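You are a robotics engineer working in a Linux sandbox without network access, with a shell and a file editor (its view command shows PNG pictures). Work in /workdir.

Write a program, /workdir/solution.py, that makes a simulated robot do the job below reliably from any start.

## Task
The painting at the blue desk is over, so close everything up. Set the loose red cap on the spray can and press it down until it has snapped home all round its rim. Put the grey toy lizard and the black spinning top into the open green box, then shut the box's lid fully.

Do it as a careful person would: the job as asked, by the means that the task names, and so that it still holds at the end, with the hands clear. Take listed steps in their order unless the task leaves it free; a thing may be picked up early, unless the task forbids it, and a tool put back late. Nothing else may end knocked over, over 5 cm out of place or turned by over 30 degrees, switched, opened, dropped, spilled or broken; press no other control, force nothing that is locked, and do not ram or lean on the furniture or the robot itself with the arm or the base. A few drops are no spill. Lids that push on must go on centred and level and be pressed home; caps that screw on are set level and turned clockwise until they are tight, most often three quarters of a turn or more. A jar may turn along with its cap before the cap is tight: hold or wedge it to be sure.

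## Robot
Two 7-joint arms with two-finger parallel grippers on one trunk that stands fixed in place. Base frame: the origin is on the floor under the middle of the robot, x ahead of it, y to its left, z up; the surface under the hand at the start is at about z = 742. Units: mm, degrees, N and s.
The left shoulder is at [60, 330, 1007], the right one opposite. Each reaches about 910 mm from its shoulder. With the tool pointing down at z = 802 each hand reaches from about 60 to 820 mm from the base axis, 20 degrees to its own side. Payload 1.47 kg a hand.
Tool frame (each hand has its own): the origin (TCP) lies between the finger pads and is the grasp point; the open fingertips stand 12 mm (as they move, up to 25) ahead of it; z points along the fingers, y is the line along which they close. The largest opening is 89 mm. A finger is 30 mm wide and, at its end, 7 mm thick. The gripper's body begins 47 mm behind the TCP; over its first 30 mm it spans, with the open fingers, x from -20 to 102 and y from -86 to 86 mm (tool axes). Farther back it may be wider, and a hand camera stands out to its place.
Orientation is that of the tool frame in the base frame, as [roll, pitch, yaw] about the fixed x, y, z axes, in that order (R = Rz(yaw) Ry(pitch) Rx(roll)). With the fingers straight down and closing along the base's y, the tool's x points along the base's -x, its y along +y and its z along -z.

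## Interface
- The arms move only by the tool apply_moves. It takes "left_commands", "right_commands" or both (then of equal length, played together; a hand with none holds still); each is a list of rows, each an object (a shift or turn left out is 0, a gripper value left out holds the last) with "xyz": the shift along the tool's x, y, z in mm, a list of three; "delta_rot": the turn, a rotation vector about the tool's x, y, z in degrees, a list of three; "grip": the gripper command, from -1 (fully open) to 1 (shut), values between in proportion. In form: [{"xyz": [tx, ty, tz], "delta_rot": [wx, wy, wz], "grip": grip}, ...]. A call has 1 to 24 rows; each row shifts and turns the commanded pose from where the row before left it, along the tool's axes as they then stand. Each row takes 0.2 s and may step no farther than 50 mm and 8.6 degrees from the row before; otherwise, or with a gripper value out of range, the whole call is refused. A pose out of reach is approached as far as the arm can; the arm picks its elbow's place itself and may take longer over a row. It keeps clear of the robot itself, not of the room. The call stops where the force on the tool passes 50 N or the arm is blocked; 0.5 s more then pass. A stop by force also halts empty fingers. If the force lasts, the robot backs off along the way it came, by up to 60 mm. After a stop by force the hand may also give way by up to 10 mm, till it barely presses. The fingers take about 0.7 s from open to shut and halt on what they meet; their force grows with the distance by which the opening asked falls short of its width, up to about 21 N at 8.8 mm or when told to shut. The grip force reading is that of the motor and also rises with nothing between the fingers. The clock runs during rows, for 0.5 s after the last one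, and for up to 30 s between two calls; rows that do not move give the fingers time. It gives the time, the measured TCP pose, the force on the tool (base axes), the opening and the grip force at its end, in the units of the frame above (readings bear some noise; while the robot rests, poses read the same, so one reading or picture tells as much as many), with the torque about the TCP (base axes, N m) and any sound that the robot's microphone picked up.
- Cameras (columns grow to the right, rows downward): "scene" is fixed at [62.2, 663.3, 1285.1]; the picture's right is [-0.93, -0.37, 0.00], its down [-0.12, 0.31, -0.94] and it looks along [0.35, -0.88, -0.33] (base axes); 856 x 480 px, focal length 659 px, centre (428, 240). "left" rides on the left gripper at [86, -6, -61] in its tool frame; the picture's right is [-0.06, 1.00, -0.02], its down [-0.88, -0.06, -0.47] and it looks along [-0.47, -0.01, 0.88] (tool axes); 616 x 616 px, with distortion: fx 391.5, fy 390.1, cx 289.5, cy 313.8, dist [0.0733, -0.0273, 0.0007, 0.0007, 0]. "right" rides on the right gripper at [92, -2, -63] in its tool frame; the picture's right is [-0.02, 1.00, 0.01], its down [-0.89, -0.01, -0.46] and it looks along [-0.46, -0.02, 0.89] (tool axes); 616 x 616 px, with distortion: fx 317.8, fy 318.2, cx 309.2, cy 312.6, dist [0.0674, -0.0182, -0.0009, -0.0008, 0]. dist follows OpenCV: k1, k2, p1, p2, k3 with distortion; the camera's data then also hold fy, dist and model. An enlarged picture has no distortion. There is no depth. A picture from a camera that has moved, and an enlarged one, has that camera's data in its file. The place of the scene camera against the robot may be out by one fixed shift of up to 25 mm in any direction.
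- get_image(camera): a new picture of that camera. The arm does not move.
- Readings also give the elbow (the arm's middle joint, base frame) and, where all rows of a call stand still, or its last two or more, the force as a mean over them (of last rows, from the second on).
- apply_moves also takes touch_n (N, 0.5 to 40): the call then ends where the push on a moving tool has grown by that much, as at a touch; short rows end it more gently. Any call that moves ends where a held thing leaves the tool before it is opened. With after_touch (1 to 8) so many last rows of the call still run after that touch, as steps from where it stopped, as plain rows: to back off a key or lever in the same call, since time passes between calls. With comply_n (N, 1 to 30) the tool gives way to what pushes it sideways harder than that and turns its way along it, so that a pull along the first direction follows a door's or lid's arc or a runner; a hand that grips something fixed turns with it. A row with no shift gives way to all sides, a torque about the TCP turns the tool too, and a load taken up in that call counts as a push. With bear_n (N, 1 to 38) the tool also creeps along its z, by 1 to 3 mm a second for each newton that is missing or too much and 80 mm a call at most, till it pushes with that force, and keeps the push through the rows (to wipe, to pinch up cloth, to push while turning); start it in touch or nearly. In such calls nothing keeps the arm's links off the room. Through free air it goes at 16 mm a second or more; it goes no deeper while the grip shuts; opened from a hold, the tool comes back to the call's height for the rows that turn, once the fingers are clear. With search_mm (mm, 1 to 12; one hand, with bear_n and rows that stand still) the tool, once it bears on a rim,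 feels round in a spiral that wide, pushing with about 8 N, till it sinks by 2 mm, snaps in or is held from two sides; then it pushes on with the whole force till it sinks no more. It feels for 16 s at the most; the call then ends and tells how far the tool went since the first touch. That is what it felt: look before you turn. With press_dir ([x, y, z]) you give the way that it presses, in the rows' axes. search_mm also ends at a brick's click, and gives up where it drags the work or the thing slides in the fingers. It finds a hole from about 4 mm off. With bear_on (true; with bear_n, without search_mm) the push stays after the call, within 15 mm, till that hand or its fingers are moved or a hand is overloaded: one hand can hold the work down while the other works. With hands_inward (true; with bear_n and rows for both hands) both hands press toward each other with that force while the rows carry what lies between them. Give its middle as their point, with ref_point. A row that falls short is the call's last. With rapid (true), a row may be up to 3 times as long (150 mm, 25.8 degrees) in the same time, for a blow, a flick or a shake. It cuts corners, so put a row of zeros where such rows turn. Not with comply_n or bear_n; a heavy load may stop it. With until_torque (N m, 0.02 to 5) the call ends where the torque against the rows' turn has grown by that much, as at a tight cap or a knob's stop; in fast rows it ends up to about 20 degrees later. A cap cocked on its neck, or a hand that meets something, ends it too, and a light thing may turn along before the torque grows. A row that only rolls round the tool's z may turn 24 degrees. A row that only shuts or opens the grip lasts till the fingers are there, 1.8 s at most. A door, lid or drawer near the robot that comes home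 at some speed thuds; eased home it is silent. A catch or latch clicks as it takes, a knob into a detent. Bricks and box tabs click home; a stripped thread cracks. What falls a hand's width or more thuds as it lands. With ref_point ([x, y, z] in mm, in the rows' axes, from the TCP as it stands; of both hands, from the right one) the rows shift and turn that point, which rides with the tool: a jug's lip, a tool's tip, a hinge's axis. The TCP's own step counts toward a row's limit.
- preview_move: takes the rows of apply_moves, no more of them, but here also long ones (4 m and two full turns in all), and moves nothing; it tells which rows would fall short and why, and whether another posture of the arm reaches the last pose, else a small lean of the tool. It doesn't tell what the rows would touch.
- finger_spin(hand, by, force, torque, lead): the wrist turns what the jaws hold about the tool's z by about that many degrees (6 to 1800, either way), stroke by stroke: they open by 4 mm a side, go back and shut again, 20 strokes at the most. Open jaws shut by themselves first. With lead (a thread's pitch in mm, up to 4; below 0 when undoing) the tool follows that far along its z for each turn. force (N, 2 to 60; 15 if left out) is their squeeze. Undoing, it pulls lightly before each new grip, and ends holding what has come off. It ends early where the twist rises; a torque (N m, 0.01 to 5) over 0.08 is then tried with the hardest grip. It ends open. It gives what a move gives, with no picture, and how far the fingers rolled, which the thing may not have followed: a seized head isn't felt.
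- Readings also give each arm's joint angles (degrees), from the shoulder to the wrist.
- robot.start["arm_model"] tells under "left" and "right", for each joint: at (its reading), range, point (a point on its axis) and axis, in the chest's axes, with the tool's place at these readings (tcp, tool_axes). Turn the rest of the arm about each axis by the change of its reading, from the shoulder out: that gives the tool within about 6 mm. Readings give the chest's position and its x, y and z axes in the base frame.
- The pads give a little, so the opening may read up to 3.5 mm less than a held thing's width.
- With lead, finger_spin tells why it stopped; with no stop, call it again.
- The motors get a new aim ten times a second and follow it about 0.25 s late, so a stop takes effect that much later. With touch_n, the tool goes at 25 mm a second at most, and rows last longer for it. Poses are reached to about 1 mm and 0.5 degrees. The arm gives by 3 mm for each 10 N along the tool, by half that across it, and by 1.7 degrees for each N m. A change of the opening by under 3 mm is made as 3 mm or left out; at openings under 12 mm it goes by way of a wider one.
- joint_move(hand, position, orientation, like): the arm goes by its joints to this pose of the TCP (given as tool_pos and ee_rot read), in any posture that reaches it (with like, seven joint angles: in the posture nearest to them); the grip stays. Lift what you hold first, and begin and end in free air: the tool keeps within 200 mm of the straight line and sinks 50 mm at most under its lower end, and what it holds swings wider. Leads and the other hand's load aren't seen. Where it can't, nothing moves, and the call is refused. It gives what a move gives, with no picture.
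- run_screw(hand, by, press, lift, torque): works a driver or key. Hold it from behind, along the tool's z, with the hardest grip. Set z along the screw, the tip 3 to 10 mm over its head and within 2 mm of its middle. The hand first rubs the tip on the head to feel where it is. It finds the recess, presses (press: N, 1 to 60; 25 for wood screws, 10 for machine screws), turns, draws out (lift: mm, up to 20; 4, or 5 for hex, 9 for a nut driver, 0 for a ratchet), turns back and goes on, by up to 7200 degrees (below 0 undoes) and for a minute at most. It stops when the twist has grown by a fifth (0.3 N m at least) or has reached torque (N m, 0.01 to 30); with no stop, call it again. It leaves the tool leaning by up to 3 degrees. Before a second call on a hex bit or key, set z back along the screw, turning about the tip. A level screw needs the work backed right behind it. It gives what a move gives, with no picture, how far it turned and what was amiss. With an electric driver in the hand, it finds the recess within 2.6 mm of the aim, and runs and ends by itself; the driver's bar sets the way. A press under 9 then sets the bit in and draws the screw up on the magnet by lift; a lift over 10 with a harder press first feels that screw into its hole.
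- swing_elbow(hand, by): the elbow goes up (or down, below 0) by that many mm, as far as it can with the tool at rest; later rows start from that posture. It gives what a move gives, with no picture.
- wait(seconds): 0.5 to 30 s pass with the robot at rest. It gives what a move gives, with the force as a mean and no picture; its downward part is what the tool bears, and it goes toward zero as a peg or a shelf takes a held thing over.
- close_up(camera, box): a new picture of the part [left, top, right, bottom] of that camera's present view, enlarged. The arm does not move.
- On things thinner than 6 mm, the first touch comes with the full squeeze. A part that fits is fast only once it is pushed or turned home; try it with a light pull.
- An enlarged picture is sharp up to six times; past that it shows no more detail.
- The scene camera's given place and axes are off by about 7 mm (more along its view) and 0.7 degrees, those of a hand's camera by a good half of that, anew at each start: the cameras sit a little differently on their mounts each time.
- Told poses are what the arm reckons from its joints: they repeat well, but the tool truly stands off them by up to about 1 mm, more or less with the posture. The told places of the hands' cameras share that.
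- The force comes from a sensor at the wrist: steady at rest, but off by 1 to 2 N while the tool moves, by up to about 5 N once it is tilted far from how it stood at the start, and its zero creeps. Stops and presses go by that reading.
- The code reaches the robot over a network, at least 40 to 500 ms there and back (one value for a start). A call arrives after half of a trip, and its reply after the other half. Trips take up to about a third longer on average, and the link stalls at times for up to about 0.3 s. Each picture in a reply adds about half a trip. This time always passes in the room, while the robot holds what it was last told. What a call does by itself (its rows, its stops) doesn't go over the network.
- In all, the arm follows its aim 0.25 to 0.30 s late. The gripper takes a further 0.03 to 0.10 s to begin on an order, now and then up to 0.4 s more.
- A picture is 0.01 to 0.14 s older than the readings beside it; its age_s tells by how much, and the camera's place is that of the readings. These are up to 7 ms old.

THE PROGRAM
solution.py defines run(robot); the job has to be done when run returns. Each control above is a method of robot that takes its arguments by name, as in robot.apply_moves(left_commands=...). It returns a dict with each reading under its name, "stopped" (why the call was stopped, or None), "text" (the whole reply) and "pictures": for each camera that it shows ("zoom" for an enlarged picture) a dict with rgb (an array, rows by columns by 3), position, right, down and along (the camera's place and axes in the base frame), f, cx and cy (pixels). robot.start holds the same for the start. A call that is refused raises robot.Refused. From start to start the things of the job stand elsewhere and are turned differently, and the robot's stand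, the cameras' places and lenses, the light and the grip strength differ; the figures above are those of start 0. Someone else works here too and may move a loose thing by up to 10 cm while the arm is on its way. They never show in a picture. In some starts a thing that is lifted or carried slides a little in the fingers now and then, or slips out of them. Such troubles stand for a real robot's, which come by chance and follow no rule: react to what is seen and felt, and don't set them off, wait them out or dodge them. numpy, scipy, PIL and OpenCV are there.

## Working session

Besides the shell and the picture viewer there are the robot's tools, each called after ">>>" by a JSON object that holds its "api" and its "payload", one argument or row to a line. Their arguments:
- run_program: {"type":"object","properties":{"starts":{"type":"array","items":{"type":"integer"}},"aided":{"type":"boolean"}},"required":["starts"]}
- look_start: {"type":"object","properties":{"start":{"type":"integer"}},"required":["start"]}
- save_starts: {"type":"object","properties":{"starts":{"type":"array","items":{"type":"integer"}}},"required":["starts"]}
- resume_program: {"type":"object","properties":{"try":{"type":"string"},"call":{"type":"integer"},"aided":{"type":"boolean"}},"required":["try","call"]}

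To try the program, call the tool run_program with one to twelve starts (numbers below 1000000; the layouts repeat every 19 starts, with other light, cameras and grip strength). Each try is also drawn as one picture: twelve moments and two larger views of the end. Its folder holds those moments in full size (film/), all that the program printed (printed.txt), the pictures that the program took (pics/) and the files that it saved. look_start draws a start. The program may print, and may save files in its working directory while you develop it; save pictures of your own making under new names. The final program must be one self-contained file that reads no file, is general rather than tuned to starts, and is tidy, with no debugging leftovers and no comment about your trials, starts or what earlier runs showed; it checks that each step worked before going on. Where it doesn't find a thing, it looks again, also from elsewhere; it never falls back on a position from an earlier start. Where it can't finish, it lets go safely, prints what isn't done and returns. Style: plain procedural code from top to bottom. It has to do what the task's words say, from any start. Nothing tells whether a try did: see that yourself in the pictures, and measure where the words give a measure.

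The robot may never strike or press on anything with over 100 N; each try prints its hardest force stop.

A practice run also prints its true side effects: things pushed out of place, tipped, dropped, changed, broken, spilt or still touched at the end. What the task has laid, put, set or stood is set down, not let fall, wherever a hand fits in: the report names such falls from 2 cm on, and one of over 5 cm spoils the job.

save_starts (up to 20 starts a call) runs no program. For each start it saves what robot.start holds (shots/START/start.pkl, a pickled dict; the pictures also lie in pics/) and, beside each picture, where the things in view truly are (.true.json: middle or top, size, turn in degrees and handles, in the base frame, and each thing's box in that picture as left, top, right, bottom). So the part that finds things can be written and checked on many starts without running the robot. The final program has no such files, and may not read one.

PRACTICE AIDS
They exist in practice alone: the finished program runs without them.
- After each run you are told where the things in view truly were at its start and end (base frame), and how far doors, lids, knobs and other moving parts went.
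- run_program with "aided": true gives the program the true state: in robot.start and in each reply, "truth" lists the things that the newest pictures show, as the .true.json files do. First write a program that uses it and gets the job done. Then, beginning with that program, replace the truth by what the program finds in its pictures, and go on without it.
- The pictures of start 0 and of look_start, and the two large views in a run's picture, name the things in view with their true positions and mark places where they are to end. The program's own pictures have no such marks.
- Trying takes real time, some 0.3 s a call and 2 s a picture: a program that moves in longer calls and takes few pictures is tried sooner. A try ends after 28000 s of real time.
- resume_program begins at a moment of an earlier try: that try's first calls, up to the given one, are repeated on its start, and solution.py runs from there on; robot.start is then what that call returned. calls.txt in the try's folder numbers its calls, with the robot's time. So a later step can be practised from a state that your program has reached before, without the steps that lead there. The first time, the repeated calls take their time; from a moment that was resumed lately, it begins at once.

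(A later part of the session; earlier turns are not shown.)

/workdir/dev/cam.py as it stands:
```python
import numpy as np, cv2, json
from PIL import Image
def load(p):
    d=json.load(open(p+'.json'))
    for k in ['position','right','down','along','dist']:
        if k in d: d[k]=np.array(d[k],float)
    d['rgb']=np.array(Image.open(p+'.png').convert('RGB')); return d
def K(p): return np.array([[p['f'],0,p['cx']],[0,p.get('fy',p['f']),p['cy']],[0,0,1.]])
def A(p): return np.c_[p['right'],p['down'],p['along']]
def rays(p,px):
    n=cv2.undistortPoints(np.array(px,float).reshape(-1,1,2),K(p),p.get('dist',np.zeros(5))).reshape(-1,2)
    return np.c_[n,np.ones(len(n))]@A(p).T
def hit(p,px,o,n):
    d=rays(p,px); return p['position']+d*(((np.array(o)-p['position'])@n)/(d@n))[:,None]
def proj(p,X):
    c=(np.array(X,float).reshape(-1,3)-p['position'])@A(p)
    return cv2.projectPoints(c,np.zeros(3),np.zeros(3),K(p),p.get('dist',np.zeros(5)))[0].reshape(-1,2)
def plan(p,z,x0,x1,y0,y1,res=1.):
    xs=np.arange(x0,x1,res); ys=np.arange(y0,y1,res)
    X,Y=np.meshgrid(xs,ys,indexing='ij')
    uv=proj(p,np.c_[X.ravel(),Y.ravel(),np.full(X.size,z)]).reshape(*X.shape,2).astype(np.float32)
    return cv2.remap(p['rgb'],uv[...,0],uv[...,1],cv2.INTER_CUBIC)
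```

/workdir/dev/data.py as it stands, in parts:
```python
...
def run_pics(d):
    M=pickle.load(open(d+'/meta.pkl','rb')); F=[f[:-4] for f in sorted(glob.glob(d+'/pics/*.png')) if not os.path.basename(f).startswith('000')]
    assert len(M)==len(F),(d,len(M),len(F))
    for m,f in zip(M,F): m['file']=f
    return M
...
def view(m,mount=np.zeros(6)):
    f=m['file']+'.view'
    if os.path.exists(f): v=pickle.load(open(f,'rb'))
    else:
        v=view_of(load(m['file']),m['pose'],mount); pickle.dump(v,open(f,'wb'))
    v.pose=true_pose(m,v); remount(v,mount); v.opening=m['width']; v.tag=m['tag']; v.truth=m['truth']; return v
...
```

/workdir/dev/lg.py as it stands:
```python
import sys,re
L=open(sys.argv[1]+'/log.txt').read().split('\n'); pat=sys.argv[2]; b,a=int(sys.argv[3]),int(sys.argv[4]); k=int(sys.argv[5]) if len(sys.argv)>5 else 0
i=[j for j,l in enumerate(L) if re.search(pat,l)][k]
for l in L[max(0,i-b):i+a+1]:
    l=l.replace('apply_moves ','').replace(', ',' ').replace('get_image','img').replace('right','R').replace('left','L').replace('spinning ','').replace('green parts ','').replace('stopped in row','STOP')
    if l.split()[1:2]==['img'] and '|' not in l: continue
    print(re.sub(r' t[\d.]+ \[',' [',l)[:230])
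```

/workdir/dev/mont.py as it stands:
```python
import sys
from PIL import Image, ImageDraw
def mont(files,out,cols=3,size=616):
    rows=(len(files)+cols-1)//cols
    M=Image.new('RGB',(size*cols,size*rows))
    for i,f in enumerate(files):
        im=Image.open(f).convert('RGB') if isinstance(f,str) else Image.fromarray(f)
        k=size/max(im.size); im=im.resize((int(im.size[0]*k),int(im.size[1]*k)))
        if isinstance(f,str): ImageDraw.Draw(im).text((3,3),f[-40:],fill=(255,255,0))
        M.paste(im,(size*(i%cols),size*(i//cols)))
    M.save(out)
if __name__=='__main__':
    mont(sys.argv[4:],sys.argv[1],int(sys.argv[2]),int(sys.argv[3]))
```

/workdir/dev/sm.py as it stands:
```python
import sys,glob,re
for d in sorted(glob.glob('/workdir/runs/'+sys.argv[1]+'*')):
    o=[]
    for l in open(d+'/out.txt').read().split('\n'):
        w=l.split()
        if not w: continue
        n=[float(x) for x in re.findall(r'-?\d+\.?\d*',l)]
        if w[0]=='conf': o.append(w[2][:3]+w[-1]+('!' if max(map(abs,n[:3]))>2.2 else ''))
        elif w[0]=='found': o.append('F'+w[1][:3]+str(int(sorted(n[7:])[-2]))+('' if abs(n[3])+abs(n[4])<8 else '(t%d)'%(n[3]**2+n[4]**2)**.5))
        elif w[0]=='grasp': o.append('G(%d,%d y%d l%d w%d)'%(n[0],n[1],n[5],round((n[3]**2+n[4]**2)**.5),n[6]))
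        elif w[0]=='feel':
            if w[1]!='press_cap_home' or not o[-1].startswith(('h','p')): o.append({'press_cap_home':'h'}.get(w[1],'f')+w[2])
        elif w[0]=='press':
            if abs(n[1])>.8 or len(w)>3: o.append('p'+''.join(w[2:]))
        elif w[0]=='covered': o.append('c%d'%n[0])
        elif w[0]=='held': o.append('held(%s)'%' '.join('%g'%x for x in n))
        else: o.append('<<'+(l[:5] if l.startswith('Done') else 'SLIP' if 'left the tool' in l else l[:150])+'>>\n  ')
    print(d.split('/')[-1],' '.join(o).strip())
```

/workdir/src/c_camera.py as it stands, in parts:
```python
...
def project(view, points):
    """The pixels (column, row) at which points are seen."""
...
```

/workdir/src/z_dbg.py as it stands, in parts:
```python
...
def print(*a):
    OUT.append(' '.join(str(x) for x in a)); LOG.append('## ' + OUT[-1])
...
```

>>> {"api": "run_program", "payload": {
  "starts": [7,8,9,12,13,15],
  "aided": true
}}

```text
start 7: the program ran to its end; ended at 464 s after 314 calls; force stops 0; side effects: none; picture: runs/017_start7/film.png
truly, at the start (base frame, mm): spray can middle [330.0, 59.0, 833.0], turned -126.0 degrees; toy lizard middle [673.0, -389.0, 744.0], turned -82.0 degrees; green parts box inside top [375.0, -120.0, 742.0], turned -86.0 degrees; spinning top middle [670.0, -246.0, 765.0], turned 36.0 degrees; green parts box lid middle [425.0, -117.0, 914.0], turned to 112.0 degrees (shut 0.0, open 112.0); green parts box middle [372.0, -120.0, 798.0], turned -86.0 degrees; spool feeder lid middle [638.0, 55.0, 931.0], turned to -0.0 degrees (shut 0.0, open 72.0); spool feeder dry button middle [502.0, -147.0, 774.0], slid to -0.0 (shut 0.0, open 3.0); lid middle [402.0, 131.0, 766.0], turned -147.0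 degrees; filament spool middle [648.0, 100.0, 862.0], turned 2.0 degrees; model tower middle [558.0, -459.0, 772.0], turned -88.0 degrees; gantry lead middle [462.0, 292.0, 819.0]; filament spool middle [651.0, 12.0, 862.0], turned 2.0 degrees; filament spool middle [654.0, -76.0, 862.0], turned 2.0 degrees; filament spool middle [644.0, 188.0, 862.0], turned -179.0 degrees; toy lizard middle [595.0, -384.0, 744.0], turned -28.0 degrees
truly, at the end (base frame, mm): spray can middle [333.0, 58.0, 833.0], turned -126.0 degrees; green parts box inside top [376.0, -121.0, 743.0], turned -86.0 degrees; spinning top middle [379.0, -149.0, 776.0], turned -9.0 degrees; green parts box lid middle [376.0, -121.0, 843.0], turned to -0.0 degrees (shut 0.0, open 112.0); lid middle [333.0, 58.0, 921.0], turned 144.0 degrees; green parts box middle [374.0, -121.0, 798.0], turned -86.0 degrees; spool feeder dry button middle [502.0, -147.0, 774.0], slid to -0.0 (shut 0.0, open 3.0); gantry lead middle [462.0, 292.0, 819.0]; open printer preheat button middle [338.0, 307.0, 765.0], slid to -0.0 (shut 0.0, open 3.0); open printer stop button middle [337.0, 335.0, 765.0], slid to -0.0 (shut 0.0, open 3.0); open printer start button middle [336.0, 363.0, 765.0], slid to -0.0 (shut 0.0, open 3.0); open printer next file button middle [335.0, 391.0, 765.0], slid to -0.0 (shut 0.0, open 3.0); filament spool middle [654.0, -76.0, 862.0], turned 2.0 degrees; spool feeder lid middle [638.0, 55.0, 931.0], turned to -0.0 degrees (shut 0.0, open 72.0); open printer gantry middle [562.0, 530.0, 987.0], slid to -0.0 (shut -112.0, open 100.0); filament spool middle [651.0, 12.0, 862.0], turned 2.0 degrees
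truly, parts that move: green parts box lid turns from 0 (shut) to 112 (open) degrees: 112 at the start, -0 to 112 on the way, -0 at the end; spool feeder lid turns from 0 (shut) to 72 (open) degrees: -0 at the start, -0 to -0 on the way, -0 at the end; spool feeder dry button slides from 0 (shut) to 3 (open) mm: -0 at the start, -0 to -0 on the way, -0 at the end; open printer preheat button slides from 0 (shut) to 3 (open) mm: -0 at the start, -0 to -0 on the way, -0 at the end; open printer stop button slides from 0 (shut) to 3 (open) mm: -0 at the start, -0 to -0 on the way, -0 at the end; open printer start button slides from 0 (shut) to 3 (open) mm: -0 at the start, -0 to -0 on the way, -0 at the end; open printer gantry slides from -112 (shut) to 100 (open) mm: -0 at the start, -0 to -0 on the way, -0 at the end; open printer bed slides from -70 (shut) to 100 (open) mm: -0 at the start, -0 to -0 on the way, -0 at the end

start 8: the program ran to its end; ended at 574 s after 391 calls; force stops 0; side effects: none; picture: runs/017_start8/film.png
truly, at the start (base frame, mm): spray can middle [303.0, 176.0, 835.0], turned -156.0 degrees; toy lizard middle [676.0, -391.0, 749.0], turned -78.0 degrees; green parts box inside top [376.0, -120.0, 747.0], turned -98.0 degrees; spinning top middle [625.0, -255.0, 770.0], turned -106.0 degrees; green parts box lid middle [417.0, -126.0, 915.0], turned to 103.1 degrees (shut 0.0, open 112.0); spool feeder lid middle [637.0, 57.0, 936.0], turned to -0.0 degrees (shut 0.0, open 72.0); filament spool middle [653.0, -74.0, 866.0], turned 2.0 degrees; spool feeder dry button middle [500.0, -145.0, 778.0], slid to -0.0 (shut 0.0, open 3.0); nozzle tray middle [636.0, -287.0, 757.0], turned -76.0 degrees; model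 tower middle [556.0, -460.0, 776.0], turned -88.0 degrees; brass nozzle middle [642.0, -313.0, 751.0], turned -66.0 degrees; toy lizard middle [593.0, -382.0, 749.0], turned -28.0 degrees; filament spool middle [647.0, 102.0, 866.0], turned 2.0 degrees; filament spool middle [650.0, 14.0, 866.0], turned 2.0 degrees; green parts box middle [374.0, -120.0, 802.0], turned -98.0 degrees; lid middle [389.0, 127.0, 770.0], turned -132.0 degrees
truly, at the end (base frame, mm): spray can middle [305.0, 176.0, 835.0], turned -156.0 degrees; green parts box lid middle [377.0, -120.0, 846.0], turned to -0.0 degrees (shut 0.0, open 112.0); lid middle [305.0, 176.0, 920.0], turned 143.0 degrees; green parts box middle [374.0, -120.0, 802.0], turned -98.0 degrees; spool feeder dry button middle [500.0, -145.0, 778.0], slid to -0.0 (shut 0.0, open 3.0); gantry lead middle [469.0, 288.0, 823.0]; open printer preheat button middle [337.0, 310.0, 769.0], slid to -0.0 (shut 0.0, open 3.0); open printer stop button middle [336.0, 338.0, 769.0], slid to -0.0 (shut 0.0, open 3.0); open printer start button middle [335.0, 366.0, 769.0], slid to -0.0 (shut 0.0, open 3.0); open printer next file button middle [334.0, 394.0, 769.0], slid to -0.0 (shut 0.0, open 3.0); filament spool middle [653.0, -74.0, 866.0], turned 2.0 degrees; spool feeder lid middle [637.0, 57.0, 936.0], turned to -0.0 degrees (shut 0.0, open 72.0); open printer gantry middle [561.0, 532.0, 992.0], slid to -0.0 (shut -112.0, open 100.0); open printer power switch middle [331.0, 466.0, 780.0], turned to 50.0 degrees (shut 0.0, open 50.0); filament tube middle [550.0, 546.0, 1169.0]; filament spool middle [650.0, 14.0, 866.0], turned 2.0 degrees
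truly, parts that move: green parts box lid turns from 0 (shut) to 112 (open) degrees: 103.1 at the start, -0 to 103.1 on the way, -0 at the end; spool feeder lid turns from 0 (shut) to 72 (open) degrees: -0 at the start, -0 to -0 on the way, -0 at the end; spool feeder dry button slides from 0 (shut) to 3 (open) mm: -0 at the start, -0 to -0 on the way, -0 at the end; open printer preheat button slides from 0 (shut) to 3 (open) mm: -0 at the start, -0 to -0 on the way, -0 at the end; open printer stop button slides from 0 (shut) to 3 (open) mm: -0 at the start, -0 to -0 on the way, -0 at the end; open printer start button slides from 0 (shut) to 3 (open) mm: -0 at the start, -0 to -0 on the way, -0 at the end; open printer next file button slides from 0 (shut) to 3 (open) mm: -0 at the start, -0 to -0 on the way, -0 at the end; open printer power switch turns from 0 (shut) to 50 (open) degrees: 50 at the start, 50 to 50 on the way, 50 at the end

start 9: the program ran to its end; ended at 632 s after 437 calls; force stops 0; side effects: critter on the floor; picture: runs/017_start9/film.png
truly, at the start (base frame, mm): spray can middle [339.0, 30.0, 829.0], turned 138.0 degrees; toy lizard middle [673.0, -386.0, 750.0], turned -81.0 degrees; green parts box inside top [364.0, -114.0, 749.0], turned -90.0 degrees; spinning top middle [665.0, -260.0, 771.0], turned -109.0 degrees; green parts box lid middle [409.0, -113.0, 927.0], turned to 103.1 degrees (shut 0.0, open 112.0); spool feeder lid middle [632.0, 59.0, 937.0], turned to -0.0 degrees (shut 0.0, open 72.0); green parts box middle [362.0, -114.0, 807.0], turned -90.0 degrees; filament spool middle [641.0, 105.0, 868.0], turned 4.0 degrees; filament spool middle [646.0, 17.0, 868.0], turned 4.0 degrees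; spool feeder dry button middle [501.0, -146.0, 780.0], slid to -0.0 (shut 0.0, open 3.0); filament spool middle [635.0, 193.0, 868.0], turned -177.0 degrees; lid middle [420.0, 137.0, 769.0], turned -93.0 degrees
truly, at the end (base frame, mm): spray can middle [340.0, 28.0, 829.0], turned 139.0 degrees; green parts box inside top [364.0, -114.0, 749.0], turned -90.0 degrees; spinning top middle [665.0, -260.0, 771.0], turned -109.0 degrees; green parts box lid middle [409.0, -113.0, 927.0], turned to 103.1 degrees (shut 0.0, open 112.0); light bar middle [836.0, -561.0, 876.0], turned -97.0 degrees; relief picture middle [740.0, -497.0, 791.0], turned -128.0 degrees; light bar button middle [818.0, -559.0, 764.0], slid to -0.0 (shut 0.0, open 3.0); model tree middle [613.0, -503.0, 782.0], turned -46.0 degrees; black tray middle [591.0, -505.0, 769.0], turned -86.0 degrees; model tower middle [566.0, -458.0, 778.0], turned -86.0 degrees; toy lizard middle [602.0, -380.0, 750.0], turned -26.0 degrees; brass nozzle middle [652.0, -308.0, 753.0], turned -92.0 degrees; gantry lead middle [454.0, 289.0, 825.0]; nozzle tray middle [657.0, -282.0, 759.0], turned -102.0 degrees; open printer preheat button middle [325.0, 303.0, 771.0], slid to -0.0 (shut 0.0, open 3.0); open printer stop button middle [323.0, 331.0, 771.0], slid to -0.0 (shut 0.0, open 3.0)
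truly, parts that move: green parts box lid turns from 0 (shut) to 112 (open) degrees: 103.1 at the start, 103.1 to 103.1 on the way, 103.1 at the end; spool feeder lid turns from 0 (shut) to 72 (open) degrees: -0 at the start, -0 to -0 on the way, -0 at the end; spool feeder dry button slides from 0 (shut) to 3 (open) mm: -0 at the start, -0 to -0 on the way, -0 at the end; open printer preheat button slides from 0 (shut) to 3 (open) mm: -0 at the start, -0 to -0 on the way, -0 at the end; open printer stop button slides from 0 (shut) to 3 (open) mm: -0 at the start, -0 to -0 on the way, -0 at the end; open printer start button slides from 0 (shut) to 3 (open) mm: -0 at the start, -0 to -0 on the way, -0 at the end; open printer next file button slides from 0 (shut) to 3 (open) mm: -0 at the start, -0 to -0 on the way, -0 at the end; open printer gantry slides from -112 (shut) to 100 (open) mm: -0 at the start, -0 to -0 on the way, -0 at the end

start 12: the program ran to its end; ended at 699 s after 442 calls; force stops 0; side effects: none; picture: runs/017_start12/film.png
truly, at the start (base frame, mm): spray can middle [423.0, 91.0, 838.0], turned 114.0 degrees; toy lizard middle [727.0, -393.0, 749.0], turned -66.0 degrees; green parts box inside top [437.0, -90.0, 747.0], turned -84.0 degrees; spinning top middle [700.0, -243.0, 770.0], turned -47.0 degrees; green parts box lid middle [486.0, -85.0, 914.0], turned to 112.0 degrees (shut 0.0, open 112.0); model tower middle [564.0, -450.0, 777.0], turned -79.0 degrees; spool feeder lid middle [707.0, 67.0, 936.0], turned to -0.0 degrees (shut 0.0, open 72.0); lid middle [474.0, 212.0, 771.0], turned -84.0 degrees; green parts box middle [435.0, -90.0, 802.0], turned -84.0 degrees; spool feeder dry button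 middle [564.0, -130.0, 779.0], slid to -0.0 (shut 0.0, open 3.0); gantry lead middle [537.0, 309.0, 824.0]; model tree middle [615.0, -489.0, 781.0], turned -39.0 degrees; toy lizard middle [651.0, -370.0, 749.0], turned -29.0 degrees; black tray middle [594.0, -493.0, 769.0], turned -79.0 degrees; model tower middle [584.0, -544.0, 777.0], turned 1.0 degrees; filament spool middle [717.0, 112.0, 867.0], turned 1.0 degrees
truly, at the end (base frame, mm): spray can middle [424.0, 90.0, 838.0], turned 114.0 degrees; green parts box inside top [437.0, -90.0, 748.0], turned -84.0 degrees; green parts box lid middle [437.0, -90.0, 845.0], turned to -0.0 degrees (shut 0.0, open 112.0); lid middle [424.0, 90.0, 925.0], turned -170.0 degrees; green parts box middle [435.0, -90.0, 802.0], turned -84.0 degrees; spool feeder dry button middle [564.0, -130.0, 779.0], slid to -0.0 (shut 0.0, open 3.0); open printer preheat button middle [413.0, 328.0, 770.0], slid to -0.0 (shut 0.0, open 3.0); open printer stop button middle [413.0, 356.0, 770.0], slid to -0.0 (shut 0.0, open 3.0); gantry lead middle [541.0, 304.0, 830.0]; filament spool middle [719.0, -64.0, 867.0], turned 1.0 degrees; spool feeder lid middle [707.0, 67.0, 936.0], turned to -0.0 degrees (shut 0.0, open 72.0); open printer start button middle [413.0, 384.0, 770.0], slid to -0.0 (shut 0.0, open 3.0); open printer next file button middle [412.0, 412.0, 770.0], slid to -0.0 (shut 0.0, open 3.0); filament spool middle [718.0, 24.0, 867.0], turned 1.0 degrees; open printer power switch middle [411.0, 484.0, 780.0], turned to 50.0 degrees (shut 0.0, open 50.0); spool feeder middle [705.0, 59.0, 808.0], turned -89.0 degrees
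truly, parts that move: green parts box lid turns from 0 (shut) to 112 (open) degrees: 112 at the start, 0 to 112 on the way, -0 at the end; spool feeder lid turns from 0 (shut) to 72 (open) degrees: -0 at the start, -0 to -0 on the way, -0 at the end; spool feeder dry button slides from 0 (shut) to 3 (open) mm: -0 at the start, -0 to -0 on the way, -0 at the end; open printer preheat button slides from 0 (shut) to 3 (open) mm: -0 at the start, -0 to -0 on the way, -0 at the end; open printer stop button slides from 0 (shut) to 3 (open) mm: -0 at the start, -0 to -0 on the way, -0 at the end; open printer start button slides from 0 (shut) to 3 (open) mm: -0 at the start, -0 to -0 on the way, -0 at the end; open printer power switch turns from 0 (shut) to 50 (open) degrees: 50 at the start, 50 to 50 on the way, 50 at the end; open printer next file button slides from 0 (shut) to 3 (open) mm: -0 at the start, -0 to -0 on the way, -0 at the end

start 13: the program ran to its end; ended at 511 s after 305 calls; force stops 0; side effects: none; picture: runs/017_start13/film.png
truly, at the start (base frame, mm): spray can middle [316.0, 50.0, 831.0], turned -105.0 degrees; toy lizard middle [655.0, -416.0, 742.0], turned -88.0 degrees; green parts box inside top [376.0, -121.0, 740.0], turned -89.0 degrees; spinning top middle [621.0, -267.0, 763.0], turned 30.0 degrees; green parts box lid middle [427.0, -120.0, 911.0], turned to 112.0 degrees (shut 0.0, open 112.0); spool feeder lid middle [649.0, 41.0, 929.0], turned to -0.0 degrees (shut 0.0, open 72.0); lid middle [422.0, 153.0, 764.0], turned -56.0 degrees; filament spool middle [661.0, 85.0, 860.0], turned -1.0 degrees; gantry lead middle [493.0, 285.0, 817.0]; filament spool middle [659.0, -3.0, 860.0], turned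 -1.0 degrees; filament spool middle [664.0, 173.0, 860.0], turned 178.0 degrees; green parts box middle [373.0, -121.0, 796.0], turned -89.0 degrees; spool feeder dry button middle [500.0, -152.0, 772.0], slid to -0.0 (shut 0.0, open 3.0); model tower middle [538.0, -468.0, 770.0], turned -91.0 degrees; filament spool middle [657.0, -91.0, 860.0], turned -1.0 degrees; open printer preheat button middle [365.0, 311.0, 763.0], slid to -0.0 (shut 0.0, open 3.0)
truly, at the end (base frame, mm): spray can middle [318.0, 49.0, 831.0], turned -105.0 degrees; green parts box inside top [377.0, -121.0, 740.0], turned -89.0 degrees; spinning top middle [380.0, -151.0, 763.0], turned -18.0 degrees; green parts box lid middle [377.0, -121.0, 841.0], turned to -0.0 degrees (shut 0.0, open 112.0); lid middle [318.0, 49.0, 919.0], turned -37.0 degrees; green parts box middle [374.0, -121.0, 796.0], turned -89.0 degrees; spool feeder dry button middle [500.0, -152.0, 772.0], slid to -0.0 (shut 0.0, open 3.0); gantry lead middle [493.0, 285.0, 817.0]; open printer preheat button middle [365.0, 311.0, 763.0], slid to -0.0 (shut 0.0, open 3.0); open printer stop button middle [366.0, 339.0, 763.0], slid to -0.0 (shut 0.0, open 3.0); open printer start button middle [367.0, 367.0, 763.0], slid to -0.0 (shut 0.0, open 3.0); open printer next file button middle [367.0, 395.0, 763.0], slid to -0.0 (shut 0.0, open 3.0); filament spool middle [657.0, -91.0, 860.0], turned -1.0 degrees; spool feeder lid middle [649.0, 41.0, 929.0], turned to -0.0 degrees (shut 0.0, open 72.0); open printer power switch middle [369.0, 467.0, 773.0], turned to 50.0 degrees (shut 0.0, open 50.0); filament spool middle [659.0, -3.0, 860.0], turned -1.0 degrees
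truly, parts that move: green parts box lid turns from 0 (shut) to 112 (open) degrees: 112 at the start, -0 to 112 on the way, -0 at the end; spool feeder lid turns from 0 (shut) to 72 (open) degrees: -0 at the start, -0 to -0 on the way, -0 at the end; spool feeder dry button slides from 0 (shut) to 3 (open) mm: -0 at the start, -0 to -0 on the way, -0 at the end; open printer preheat button slides from 0 (shut) to 3 (open) mm: -0 at the start, -0 to -0 on the way, -0 at the end; open printer stop button slides from 0 (shut) to 3 (open) mm: -0 at the start, -0 to -0 on the way, -0 at the end; open printer start button slides from 0 (shut) to 3 (open) mm: -0 at the start, -0 to -0 on the way, -0 at the end; open printer next file button slides from 0 (shut) to 3 (open) mm: -0 at the start, -0 to -0 on the way, -0 at the end; open printer power switch turns from 0 (shut) to 50 (open) degrees: 50 at the start, 50 to 50 on the way, 50 at the end

start 15: the program ran to its end; ended at 422 s after 214 calls; force stops 0; side effects: none; picture: runs/017_start15/film.png
truly, at the start (base frame, mm): spray can middle [300.0, 23.0, 843.0], turned -101.0 degrees; toy lizard middle [619.0, -439.0, 760.0], turned -88.0 degrees; green parts box inside top [356.0, -110.0, 758.0], turned -87.0 degrees; spinning top middle [633.0, -304.0, 781.0], turned -123.0 degrees; green parts box lid middle [402.0, -108.0, 927.0], turned to 108.2 degrees (shut 0.0, open 112.0); spool feeder lid middle [648.0, 12.0, 947.0], turned to -0.0 degrees (shut 0.0, open 72.0); lid middle [372.0, 201.0, 780.0], turned -107.0 degrees; gantry lead middle [517.0, 263.0, 834.0]; green parts box middle [353.0, -110.0, 813.0], turned -87.0 degrees; filament spool middle [664.0, 55.0, 877.0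], turned -6.0 degrees; filament spool middle [673.0, 143.0, 877.0], turned 173.0 degrees; filament spool middle [655.0, -32.0, 877.0], turned -6.0 degrees; spool feeder dry button middle [484.0, -168.0, 789.0], slid to -0.0 (shut 0.0, open 3.0); open printer preheat button middle [387.0, 304.0, 780.0], slid to -0.0 (shut 0.0, open 3.0); filament spool middle [645.0, -120.0, 877.0], turned -6.0 degrees; open printer stop button middle [390.0, 332.0, 780.0], slid to -0.0 (shut 0.0, open 3.0)
truly, at the end (base frame, mm): spray can middle [300.0, 23.0, 843.0], turned -101.0 degrees; toy lizard middle [619.0, -439.0, 760.0], turned -88.0 degrees; spinning top middle [633.0, -304.0, 781.0], turned -123.0 degrees; green parts box lid middle [372.0, -125.0, 924.0], turned to 88.2 degrees (shut 0.0, open 112.0); model tower middle [468.0, -463.0, 787.0], turned -118.0 degrees; spool feeder lid middle [648.0, 12.0, 947.0], turned to -0.0 degrees (shut 0.0, open 72.0); model tower middle [424.0, -549.0, 787.0], turned -38.0 degrees; black tray middle [464.0, -515.0, 780.0], turned -118.0 degrees; model tree middle [482.0, -525.0, 791.0], turned -78.0 degrees; lid middle [435.0, 4.0, 780.0], turned -130.0 degrees; filament spool middle [655.0, -32.0, 877.0], turned -6.0 degrees; filament spool middle [664.0, 55.0, 877.0], turned -6.0 degrees; toy lizard middle [543.0, -416.0, 760.0], turned -36.0 degrees; filament spool middle [645.0, -120.0, 877.0], turned -6.0 degrees; green parts box middle [341.0, -128.0, 813.0], turned -84.0 degrees; spool feeder dry button middle [484.0, -168.0, 789.0], slid to -0.0 (shut 0.0, open 3.0)
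truly, parts that move: green parts box lid turns from 0 (shut) to 112 (open) degrees: 108.2 at the start, 88.2 to 108.2 on the way, 88.2 at the end; spool feeder lid turns from 0 (shut) to 72 (open) degrees: -0 at the start, -0 to 1.1 on the way, -0 at the end; spool feeder dry button slides from 0 (shut) to 3 (open) mm: -0 at the start, -0 to -0 on the way, -0 at the end; open printer preheat button slides from 0 (shut) to 3 (open) mm: -0 at the start, -0 to -0 on the way, -0 at the end; open printer stop button slides from 0 (shut) to 3 (open) mm: -0 at the start, -0 to -0 on the way, -0 at the end; open printer power switch turns from 0 (shut) to 50 (open) degrees: 50 at the start, 50 to 50 on the way, 50 at the end
```

```bash
cd /workdir/dev; python sm.py 017
```

```text
017_start12 Fcap100 Fcan84 G(473,212 y15 l10 w69) cap100 cap96 f17.2 <<cap_the_can: the fingers do not get round the cap>>
   Fcap100 Fcan83 G(473,212 y-15 l20 w69) cap100 cap100 f25.1 <<cap_the_can: the fingers do not get round the cap>>
   Fcap100 Fcan81 G(473,213 y105 l0 w69) cap97 cap90 cap85 can79 can43 held(0.9 0.5 -0.8 0.1 -0 94) f9.8 p-1.7snap cap88 h9.2 cap88 Fbox89 box81 c0 Fliz87 G(719,-379 y114 l0 w40) liz80 liz0 <<stow: the lizard is not where it should be>>
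   Fbox86 box77 c0 Fliz89 G(690,-432 y112 l0 w40) liz78 liz72 f5.0 liz56 <<stow: the fingers have missed the lizard>>
   Fbox90 box81 c0 Fliz89 G(696,-452 y112 l0 w40) liz76 liz63 f4.1 liz57 box84 box80 c7 Fbox92 box80 c7 Ftop80 G(699,-243 y75 l10 w50) top86 top84 top74 box80 f7.6 box82 c31 Fbox92 f22.0 p-3.6click box80 <<Done:>>
017_start13 Fcap100 Fcan86 G(421,152 y0 l10 w69) cap100 cap100 cap98 can74 can47! held(-0.1 0.1 -1.4 -0.1 0.3 92) f11.2 p-6.3snap cap90 h8.8 cap93 Fbox89 box78 c0 Fliz80 G(653,-401 y92 l0 w40) liz72 liz67 f4.0 liz60 box78 f2.9 box80 c8 Fbox88 box78 c7 Ftop79 G(620,-267 y75 l10 w50) top90! top75 top61 box75 f7.4 box78 c30 Fbox89 f18.8 p-4.7click box82 <<Done:>>
017_start15 Fcap97 Fcan83 G(371,201 y120 l10 w64) cap91 cap96 cap78 <<SLIP>>
   Fcap100 Fcan81 G(435,3 y75 l0 w65) cap88! f42.3 <<cap_the_can: the way down to the cap is blocked>>
   Fcap95 Fcan84 G(435,3 y60 l20 w65) f47.3 <<cap_the_can: the way down to the cap is blocked>>
   Fcap100 Fcan83 G(435,3 y30 l10 w65) cap67 cap42! cap29 <<cap_the_can: the cap is not where it should be>>
   Fcap97 Fcan85 G(435,2 y15 l20 w65) cap95 cap83 cap61 can72 can49 held(-0.9 0.1 -1.2 -1.8 1.6 73) f41.6 <<cap_the_can: the cap does not go down over the can>>
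   Fcap97 Fcan83 G(435,3 y30 l10 w64) f23.6 <<cap_the_can: the way down to the cap is blocked>>
   Fcap100 Fcan82 G(435,3 y90 l20 w65) cap97! f57.1 <<cap_the_can: the way down to the cap is blocked>>
   <<Not done: capping the spray can; parking the left hand; putting the grey lizard into the box; putting the spinning top into the box; shutting the box>>
017_start7 Fcap100 Fcan86 G(401,129 y90 l0 w69) cap95 cap92 cap83 can83 can45 held(0.8 0.6 2.4 0.1 -0.2 79) f11.3 p-2.6snap cap95 h8.2 cap97! Fbox85 box77 c0 Fliz86 G(667,-374 y98 l0 w40) liz80! liz66 f4.4 liz56 box81 f8.2 <<stow: the way into the box is blocked>>
   <<SLIP>>
   Fbox83 box75 c11 Fbox81 box78 c11 Ftop70 G(670,-244 y75 l10 w50) top84! top75 top63 box75 f19.4 box77 c28 Fbox78 f20.0 p-5.7click box83 <<Done:>>
017_start8 Fcap100 Fcan83 G(389,127 y105 l10 w67) cap100 cap94 cap90 can78 can44 held(-2.4 -1.2 4 0.4 -0.9 98) f10.9 p-1.7snap cap93 h9.2 cap95 Fbox74 box72 c0 Fliz87 G(672,-376 y102 l0 w40) liz79 liz71 f3.9 liz2 <<stow: the lizard is not where it should be>>
   Fbox77 box74 c0 Fliz83 G(719,-294 y102 l0 w40) liz75 liz74 f4.4 liz62 <<SLIP>>
   Fbox75 box76 c0 Fliz82(t180) G(442,-322 y154 l0 w40) liz86 liz60 liz55! box80 box74 c12 Fbox70 box75 c11 Ftop77 G(625,-254 y75 l10 w50) top84! top75 top53! box74 f6.8 box71 c33 Fbox72 f21.0 p-3.8click box77 <<Done:>>
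017_start9 Fcap100 Fcan89 G(418,136 y15 l10 w61) cap100 cap100 cap98 can78 can46 held(0.3 0 -1.3 -0.1 0.1 98) f10.1 p-6.3snap cap97 h9.0 cap95 Fbox84 box82 c0 Fliz85 G(667,-371 y100 l0 w40) liz80! liz61 f6.2 liz42 <<stow: the fingers have missed the lizard>>
   Fbox90 box85 c0 Fliz83 G(671,-392 y100 l0 w40) liz76! liz71 f4.1 liz58 <<SLIP>>
   Fbox77 box86 c0 Fliz54 G(770,-515 y64 l4 w15) liz9 <<stow: the lizard is not where it should be>>
   Fbox86 box80 c0 Fliz47 G(771,-515 y64 l4 w15) liz10 <<stow: the lizard is not where it should be>>
   Fbox91 box86 c0 Fliz57 G(652,-307 y88 l0 w40) liz19 <<stow: the lizard is not where it should be>>
   Fbox87 box85 c0 Fliz52 G(769,-514 y62 l4 w15) liz12 <<stow: the lizard is not where it should be>>
   Fbox81 box85 c0 Fliz54 G(769,-515 y62 l4 w15) liz9 <<stow: the lizard is not where it should be>>
   <<Not done: putting the grey lizard into the box; putting the spinning top into the box; shutting the box>>
```

```bash
cd /workdir/dev; sed -i "s/print(re.sub(r' t\[\\\\d.\]+ \\\\\[',' \[',l)\[:230\])/print(re.sub(r' q\\\\[.*?\\\\] e\\\\[.*?\\\\]','',l)[:230])/" lg.py; tail -1 lg.py; python lg.py ../runs/017_start15 'left the tool' 4 2; echo; python lg.py ../runs/017_start15 'does not go down' 5 6; echo; python lg.py ../runs/017_start7 'stow: the way' 12 5; echo; python lg.py ../runs/017_start9 'missed' 8 2; echo;  python lg.py ../runs/017_start9 'left the tool' 9 4; echo; python lg.py ../runs/017_start12 'missed' 8 2; echo;  python lg.py ../runs/017_start8 'left the tool' 7 2
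```

```text
    print(re.sub(r' q\[.*?\] e\[.*?\]','',l)[:230])
##   conf pick_up cap [ 0.  -0.2  0.2] 78
34 L t67.5 [372.1 201.5 795.2] [-180.0 9.8 -59.6] w65.2 F[-0.1 0.4 0.1]   | lid: 372 202 780 t0 y-107
35 L t71.7 [371.7 201.6 1013.1] [180.0 9.8 -59.7] w65.2 F[-0.6 0.0 -0.4]   | lid: 372 202 998 t0 y-107
36 L t74.0 [349.1 107.4 1012.3] [-179.7 6.4 -116.1] w53.2 F[-0.6 0.0 0.0] STOP 8 (L hand): the held t thud | lid: 436 36 794 t120 y-61
## cap_the_can: STOP 8 (L hand): the held thing L the tool; the commanded pose is now the measured one
37 L t75.4 [349.0 107.8 1044.9] [-179.7 6.3 -116.0] w53.2 F[0.0 0.1 -0.1]   | lid: 435 4 780 t180 y-130 | box: 353 -111 813 t0 y-87
38 L t77.8 [353.6 159.4 1074.9] [180.0 0.2 -169.3] w53.2 F[-0.2 0.1 0.0]  

##   conf set_cap_on_can can [-0.4 -0.1  0.7] 49
##   held [-0.9  0.1 -1.2 -1.8  1.6] 73
159 L t311.8 [301.8 22.8 985.3] [179.9 20.1 -159.9] w64.4 F[-0.4 0.0 -0.2]  
160 L t314.2 [302.0 22.0 973.9] [179.9 20.1 -159.9] w64.4 F[-0.2 0.3 0.7] STOP 7 (L hand): the force   | lid: 301 21 957 t180 y-124
##   feel set_cap_on_can 41.6
## cap_the_can: the cap does not go down over the can
161 L t319.9 [436.8 4.9 856.0] [-179.9 20.3 -165.2] w64.4 F[-0.4 -0.1 -0.2]   | lid: 436 4 839 t180 y-130
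162 L t321.3 [436.7 4.2 827.3] [-179.8 20.3 -165.1] w64.4 F[-0.7 0.2 -0.3]   | lid: 435 4 810 t180 y-130
163 L t323.8 [436.8 4.4 797.8] [-179.5 19.9 -165.5] w64.4 F[-0.3 0.0 -0.1]   | lid: 435 4 781 t180 y-130
164 L t325.6 [436.7 4.5 797.8] [-179.5 19.9 -165.5] w72.4 F[-0.3 0.0 0.1]   | lid: 435 4 780 t180 y-130
165 L t329.1 [436.0 4.5 1046.8] [-179.4 19.9 -165.5] w72.0 F[-0.3 -0.1 -0.3]  
166 L t331.1 [403.2 159.4 1074.7] [-179.7 0.2 173.6] w72.4 F[-0.2 -0.1 -0.1]  

199 R t283.9 [670.0 -374.4 763.9] [-179.8 0.1 -82.1] w40.0 F[0.1 0.4 0.1]   | grey: 672 -389 744 t0 y-82
200 R t285.8 [670.2 -374.9 840.9] [-179.8 0.1 -82.1] w40.0 F[0.2 0.3 -0.2]   | grey: 672 -390 821 t0 y-82
201 R t287.8 [594.9 -309.1 841.6] [179.6 9.7 -104.9] w40.0 F[0.0 0.4 0.3]   | grey: 592 -320 818 t13 y-105
202 R t291.5 [384.0 -309.1 839.9] [-179.8 10.4 -140.0] w40.0 F[0.3 0.9 0.0]   | grey: 376 -316 816 t13 y-140
203 R t293.3 [363.3 -289.8 916.1] [-176.3 26.1 -148.2] w40.0 F[-0.2 1.2 -0.2]   | grey: 360 -293 890 t29 y-148
204 R t296.4 [352.3 -112.9 914.6] [-175.9 25.8 -148.0] w40.0 F[0.1 1.2 0.3]   | grey: 349 -117 889 t29 y-148
##   conf put_in_box box [1.2 0.2 1.3] 81
207 R t303.4 [371.0 -108.9 826.5] [-177.9 23.0 -149.0] w40.0 F[-0.1 1.3 0.1]   | grey: 367 -112 801 t26 y-149
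208 R t306.6 [376.4 -104.2 785.0] [179.9 19.0 -149.6] w40.0 F[0.0 0.8 -0.2] STOP 13 (R hand): the forc  | grey: 370 -108 760 t21 y-150
##   feel put_in_box 8.2
209 R t309.3 [351.6 -113.5 916.8] [-175.9 25.6 -147.9] w40.0 F[0.1 1.2 -0.1]   | grey: 349 -117 891 t28 y-148
## stow: the way into the box is blocked
210 R t311.0 [356.4 -186.8 916.0] [-176.5 25.9 -148.6] w29.2 F[-0.2 1.6 0.1] STOP 7 (R hand): the held  thud | grey: 369 -149 752 t169 y-64 | box lid: 426 -117 914 n112
## back_off: STOP 7 (R hand): the held thing L the tool; the commanded pose is now the measured one
211 R t312.8 [357.2 -187.5 1031.5] [-176.4 25.8 -148.6] w29.2 F[0.0 1.2 -0.1]   | grey: 371 -147 748 t180 y-67
212 R t314.5 [347.9 -170.2 1054.7] [-180.0 0.1 -119.0] w29.2 F[0.4 0.1 0.1]  
213 R t315.9 [347.9 -169.9 1054.6] [-180.0 0.1 -119.0] w88.8 F[0.2 0.2 0.0]  

197 R t289.0 [669.6 -372.8 809.3] [-179.7 -0.1 -79.5] w48.7 F[0.2 -0.2 0.0]  
198 R t292.9 [670.5 -372.5 770.3] [179.7 0.0 -80.1] w48.7 F[-0.1 -0.3 0.5] STOP 16 (R hand): the forc 
##   feel pick_up 6.2
199 R t293.8 [669.1 -373.1 772.6] [179.8 0.1 -80.1] w48.7 F[-0.1 0.0 0.0]  
##   conf pick_up lizard [ 0.4 -1.1  1.1] 42
202 R t297.6 [670.4 -373.3 774.6] [180.0 0.0 -80.1] w26.9 F[-1.1 -0.2 4.0]   | grey: 673 -387 750 t0 y-80
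203 R t299.9 [670.2 -373.1 774.5] [179.9 0.0 -80.1] w47.9 F[-0.2 -0.1 -0.2]   | grey: 674 -386 750 t0 y-80
## stow: the fingers have missed the lizard
204 R t302.7 [670.2 -373.7 974.8] [179.9 0.0 -80.1] w47.9 F[-0.2 -0.1 -0.3]  
205 R t306.0 [347.8 -170.3 1055.4] [180.0 0.3 -119.3] w47.9 F[0.0 -0.4 -0.1]  

##   conf pick_up lizard [ 0.5 -1.1  1. ] 58
250 R t371.2 [673.5 -392.0 770.1] [-180.0 0.0 -80.2] w40.0 F[-0.1 -0.1 0.0]   | grey: 673 -387 750 t0 y-80
251 R t373.1 [673.9 -392.5 845.9] [-180.0 0.0 -80.2] w40.0 F[0.0 -0.2 -0.2]   | grey: 673 -387 826 t0 y-80
252 R t375.4 [597.5 -305.1 847.1] [179.8 9.8 -104.8] w40.0 F[0.2 -0.6 0.0]   | grey: 600 -296 829 t10 y-105
253 R t379.1 [373.6 -304.1 845.2] [180.0 10.3 -140.1] w40.0 F[0.0 -0.3 0.1]   | grey: 381 -298 827 t10 y-140
254 swing_elbow R t380.3 [373.7 -303.9 845.0] [180.0 10.2 -140.1] w40.0 F[0.4 -0.6 0.1]  
255 R t382.4 [333.7 -283.3 925.1] [-177.9 22.3 -151.8] w40.0 F[0.4 -1.2 0.7]   | grey: 346 -278 910 t23 y-152
256 R t384.3 [333.8 -191.5 926.1] [-178.1 22.4 -152.1] w29.1 F[0.3 -0.9 0.9] STOP 7 (R hand): the held   | grey: 169 -327 506 t42 y-118
## stow: STOP 7 (R hand): the held thing L the tool; the commanded pose is now the measured one
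257 R t386.2 [333.7 -192.7 1036.5] [-178.1 22.5 -152.1] w29.1 F[0.1 -0.7 0.9]  thud | grey: 236 -355 5 t180 y-63
258 R t387.6 [407.0 -169.3 1055.4] [-179.9 -0.3 -138.9] w29.1 F[0.3 -0.1 -0.4]  
259 R t388.9 [406.8 -169.3 1055.1] [-179.8 -0.2 -139.0] w88.8 F[0.3 -0.2 -0.2]  

287 R t444.3 [691.2 -433.5 808.6] [-180.0 0.0 -68.4] w48.5 F[0.5 0.2 0.6]  
288 R t448.2 [691.1 -433.3 768.4] [179.9 0.0 -67.9] w48.1 F[0.5 0.2 0.2] STOP 16 (R hand): the forc 
##   feel pick_up 5.0
289 R t449.1 [691.5 -433.1 771.1] [-180.0 -0.1 -67.9] w48.5 F[0.6 0.1 0.4]  
##   conf pick_up lizard [ 0.5 -0.5  0.5] 56
292 R t454.0 [691.8 -432.9 773.7] [-180.0 -0.2 -67.8] w28.1 F[0.3 0.2 5.7]   | grey: 696 -447 749 t0 y-68
293 R t456.3 [691.6 -432.7 773.4] [179.9 -0.1 -67.9] w48.5 F[0.4 0.2 0.4]   | grey: 695 -447 749 t0 y-68
## stow: the fingers have missed the lizard
294 R t458.8 [690.3 -433.6 931.3] [179.9 -0.1 -67.9] w48.5 F[0.6 0.2 0.3]  
295 R t462.0 [406.3 -169.6 1055.0] [179.9 0.2 -139.1] w48.5 F[0.4 0.0 0.7]  

239 R t334.6 [720.9 -294.4 768.8] [180.0 -0.4 -77.6] w48.4 F[-0.2 -0.4 -0.3]  
##   conf pick_up lizard [ 0.5 -1.   0.7] 62
242 R t338.1 [720.6 -294.3 768.7] [-179.5 -0.3 -77.7] w40.2 F[0.2 -0.4 0.0]   | grey: 724 -309 749 t0 y-78
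243 R t339.9 [721.0 -294.4 844.1] [-179.9 -0.4 -77.7] w40.2 F[-0.3 -0.1 0.0]   | grey: 724 -309 824 t0 y-78
244 R t341.7 [645.3 -309.3 844.2] [179.8 10.4 -104.7] w40.2 F[0.2 -0.1 -0.2]   | grey: 642 -320 822 t11 y-105
245 R t345.9 [396.6 -308.4 844.2] [-179.9 10.0 -139.0] w27.7 F[-0.2 -0.4 0.1] STOP 18 (R hand): the held  | grey: 429 -316 749 t180 y155
## stow: STOP 18 (R hand): the held thing L the tool; the commanded pose is now the measured one
246 R t348.3 [395.4 -309.4 1023.3] [-179.8 10.0 -138.9] w27.7 F[-0.4 0.1 -0.3]  
247 R t349.9 [407.1 -168.9 1055.3] [-179.8 0.1 -139.1] w27.7 F[-0.6 -0.5 -0.2]  
```

```bash
cd /workdir/dev; export OMP_NUM_THREADS=1; cat > inhand.py <<'E'
import sys,glob,re,numpy as np
from scipy.spatial.transform import Rotation as R
for d in sorted(glob.glob('/workdir/runs/'+sys.argv[1]+'*')):
    out=[]; last={}
    for l in open(d+'/log.txt'):
        m=re.match(r'\d+ apply_moves (\w+) t([\d.]+) (\[.*?\]) (\[.*?\]) w([\d.]+)',l)
        if not m: continue
        p=np.array(eval(m[3])); A=R.from_euler('xyz',eval(m[4]),degrees=True).as_matrix()
        if 'the held' in l: out.append('SLIP'); last={}; continue
        for n,h,lo in(('lid','left',950),('grey','right',790),('spinning top','right',795)):
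            k=re.search(r'\| '+n+r': (-?\d+) (-?\d+) (-?\d+)',l)
            if k and h==m[1]:
                c=np.array([int(x) for x in k.groups()]); o=(c-p)@A
                if c[2]<lo or np.linalg.norm(o)>60: continue
                if n not in last or np.linalg.norm(o-last[n])>2: out.append(n[-3:]+str(o.round().astype(int)[[0,2]]).replace(' ',',')); last[n]=o
    print(d[-11:],*out)
E
python inhand.py '01[4567]'
python - <<'E'
from data import *
ims=[]
for d in ('017_start8','017_start13','016_start14','017_start12'):
    for m in run_pics('/workdir/runs/'+d):
        if m['tag']=='put_in_box:box' and m['width']<45:
            v=view(m,m['mount']); c=project(v,np.array(m['truth']['grey']['centre'])).astype(int); ims.append(v.rgb[c[1]-120:c[1]+120,c[0]-120:c[0]+120].copy())
mont(ims,'/workdir/v/a.png',4,400)
E
```

```text
014_start14 top[,5,33]
014_start16 lid[,1,17] top[,5,34] top[,3,35]
/014_start2 lid[-1,10] rey[14,20] top[,6,33]
/014_start3 lid[,0,15] lid[,0,10] rey[13,20] SLIP top[,6,32] top[,8,40]
/015_start0 lid[,5,14] lid[,7,11] rey[15,20] top[,5,32]
/015_start1 lid[,1,14] rey[15,20] top[,6,32] SLIP
015_start10 lid[-1,14] rey[14,20] rey[16,20] rey[18,21] top[,7,33]
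015_start11 lid[,5,14] rey[15,20] top[,6,33]
015_start14 lid[,4,15] top[,6,33]
/015_start4 SLIP lid[,1,14] rey[14,20] top[,6,33]
/015_start5 lid[,6,15] rey[15,21] top[,6,33]
/015_start6 SLIP lid[,3,17] rey[14,20] rey[13,19] top[,5,33]
016_start14 lid[,5,15] rey[14,21] top[,6,32]
/016_start7 lid[-1,18] lid[-1,14] rey[14,20] SLIP
017_start12 lid[,0,16] rey[-6,20] top[,6,34]
017_start13 lid[,3,17] rey[14,21] top[,5,33]
017_start15 lid[,2,15] SLIP lid[,8,16]
/017_start7 lid[-2,18] lid[-1,14] rey[15,20] SLIP top[,8,32]
/017_start8 lid[,5,11] rey[15,20] SLIP rey[-15,,21] top[,7,33]
/017_start9 lid[,3,16] rey[-6,20] SLIP
```

View /workdir/v/a.png

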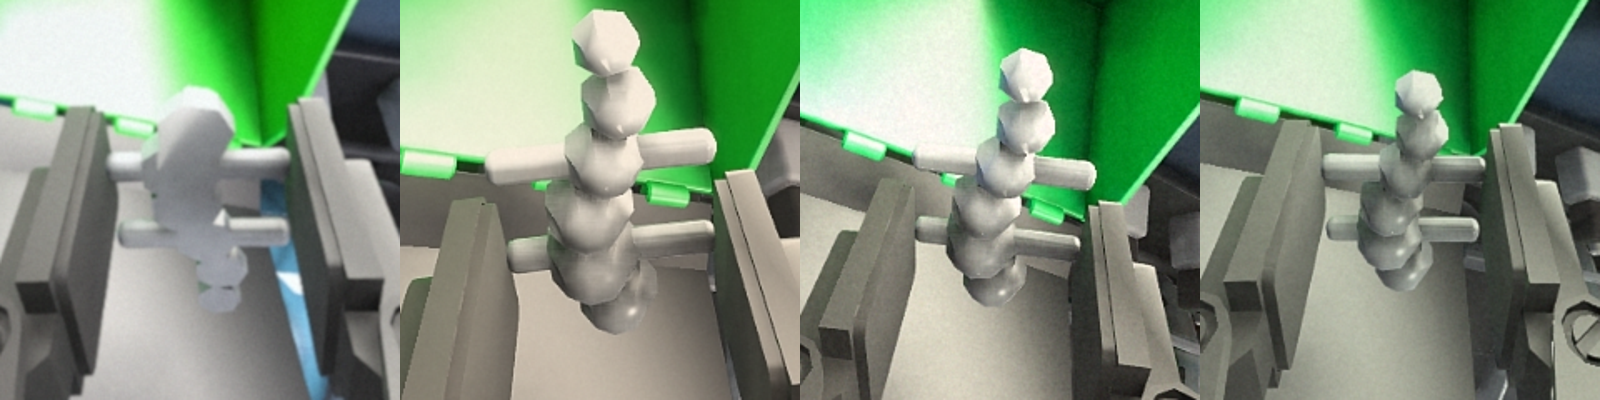

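```bash
cd /workdir/dev; export OMP_NUM_THREADS=1; python - <<'E'
from data import *
M=run_pics('/workdir/runs/017_start15'); ims=[]
print([(i,m['tag'][:9]) for i,m in enumerate(M) if m['tag']!='cap_the_can'])
for i in (0,1,3,5,6,7,9,10,12,14,37,38):
    m=M[i]; v=view(m,M[7]['mount']); c=project(v,np.array(m['truth']['lid']['centre'])).astype(int); h=150 if ':' in m['tag'] else 75; c=c.clip(h,616-h); ims.append(v.rgb[c[1]-h:c[1]+h,c[0]-h:c[0]+h].copy())
ims+=[view(M[i]).rgb for i in range(9,15)]
mont(ims,'/workdir/v/a.png',6,260)
E
```

```text
[(6, 'pick_up:c'), (7, 'pick_up:c'), (8, 'pick_up:c'), (15, 'pick_up:c'), (28, 'pick_up:c'), (29, 'pick_up:c'), (30, 'pick_up:c'), (37, 'pick_up:c'), (38, 'pick_up:c'), (39, 'pick_up:c'), (40, 'set_cap_o'), (41, 'set_cap_o'), (54, 'pick_up:c')]
```

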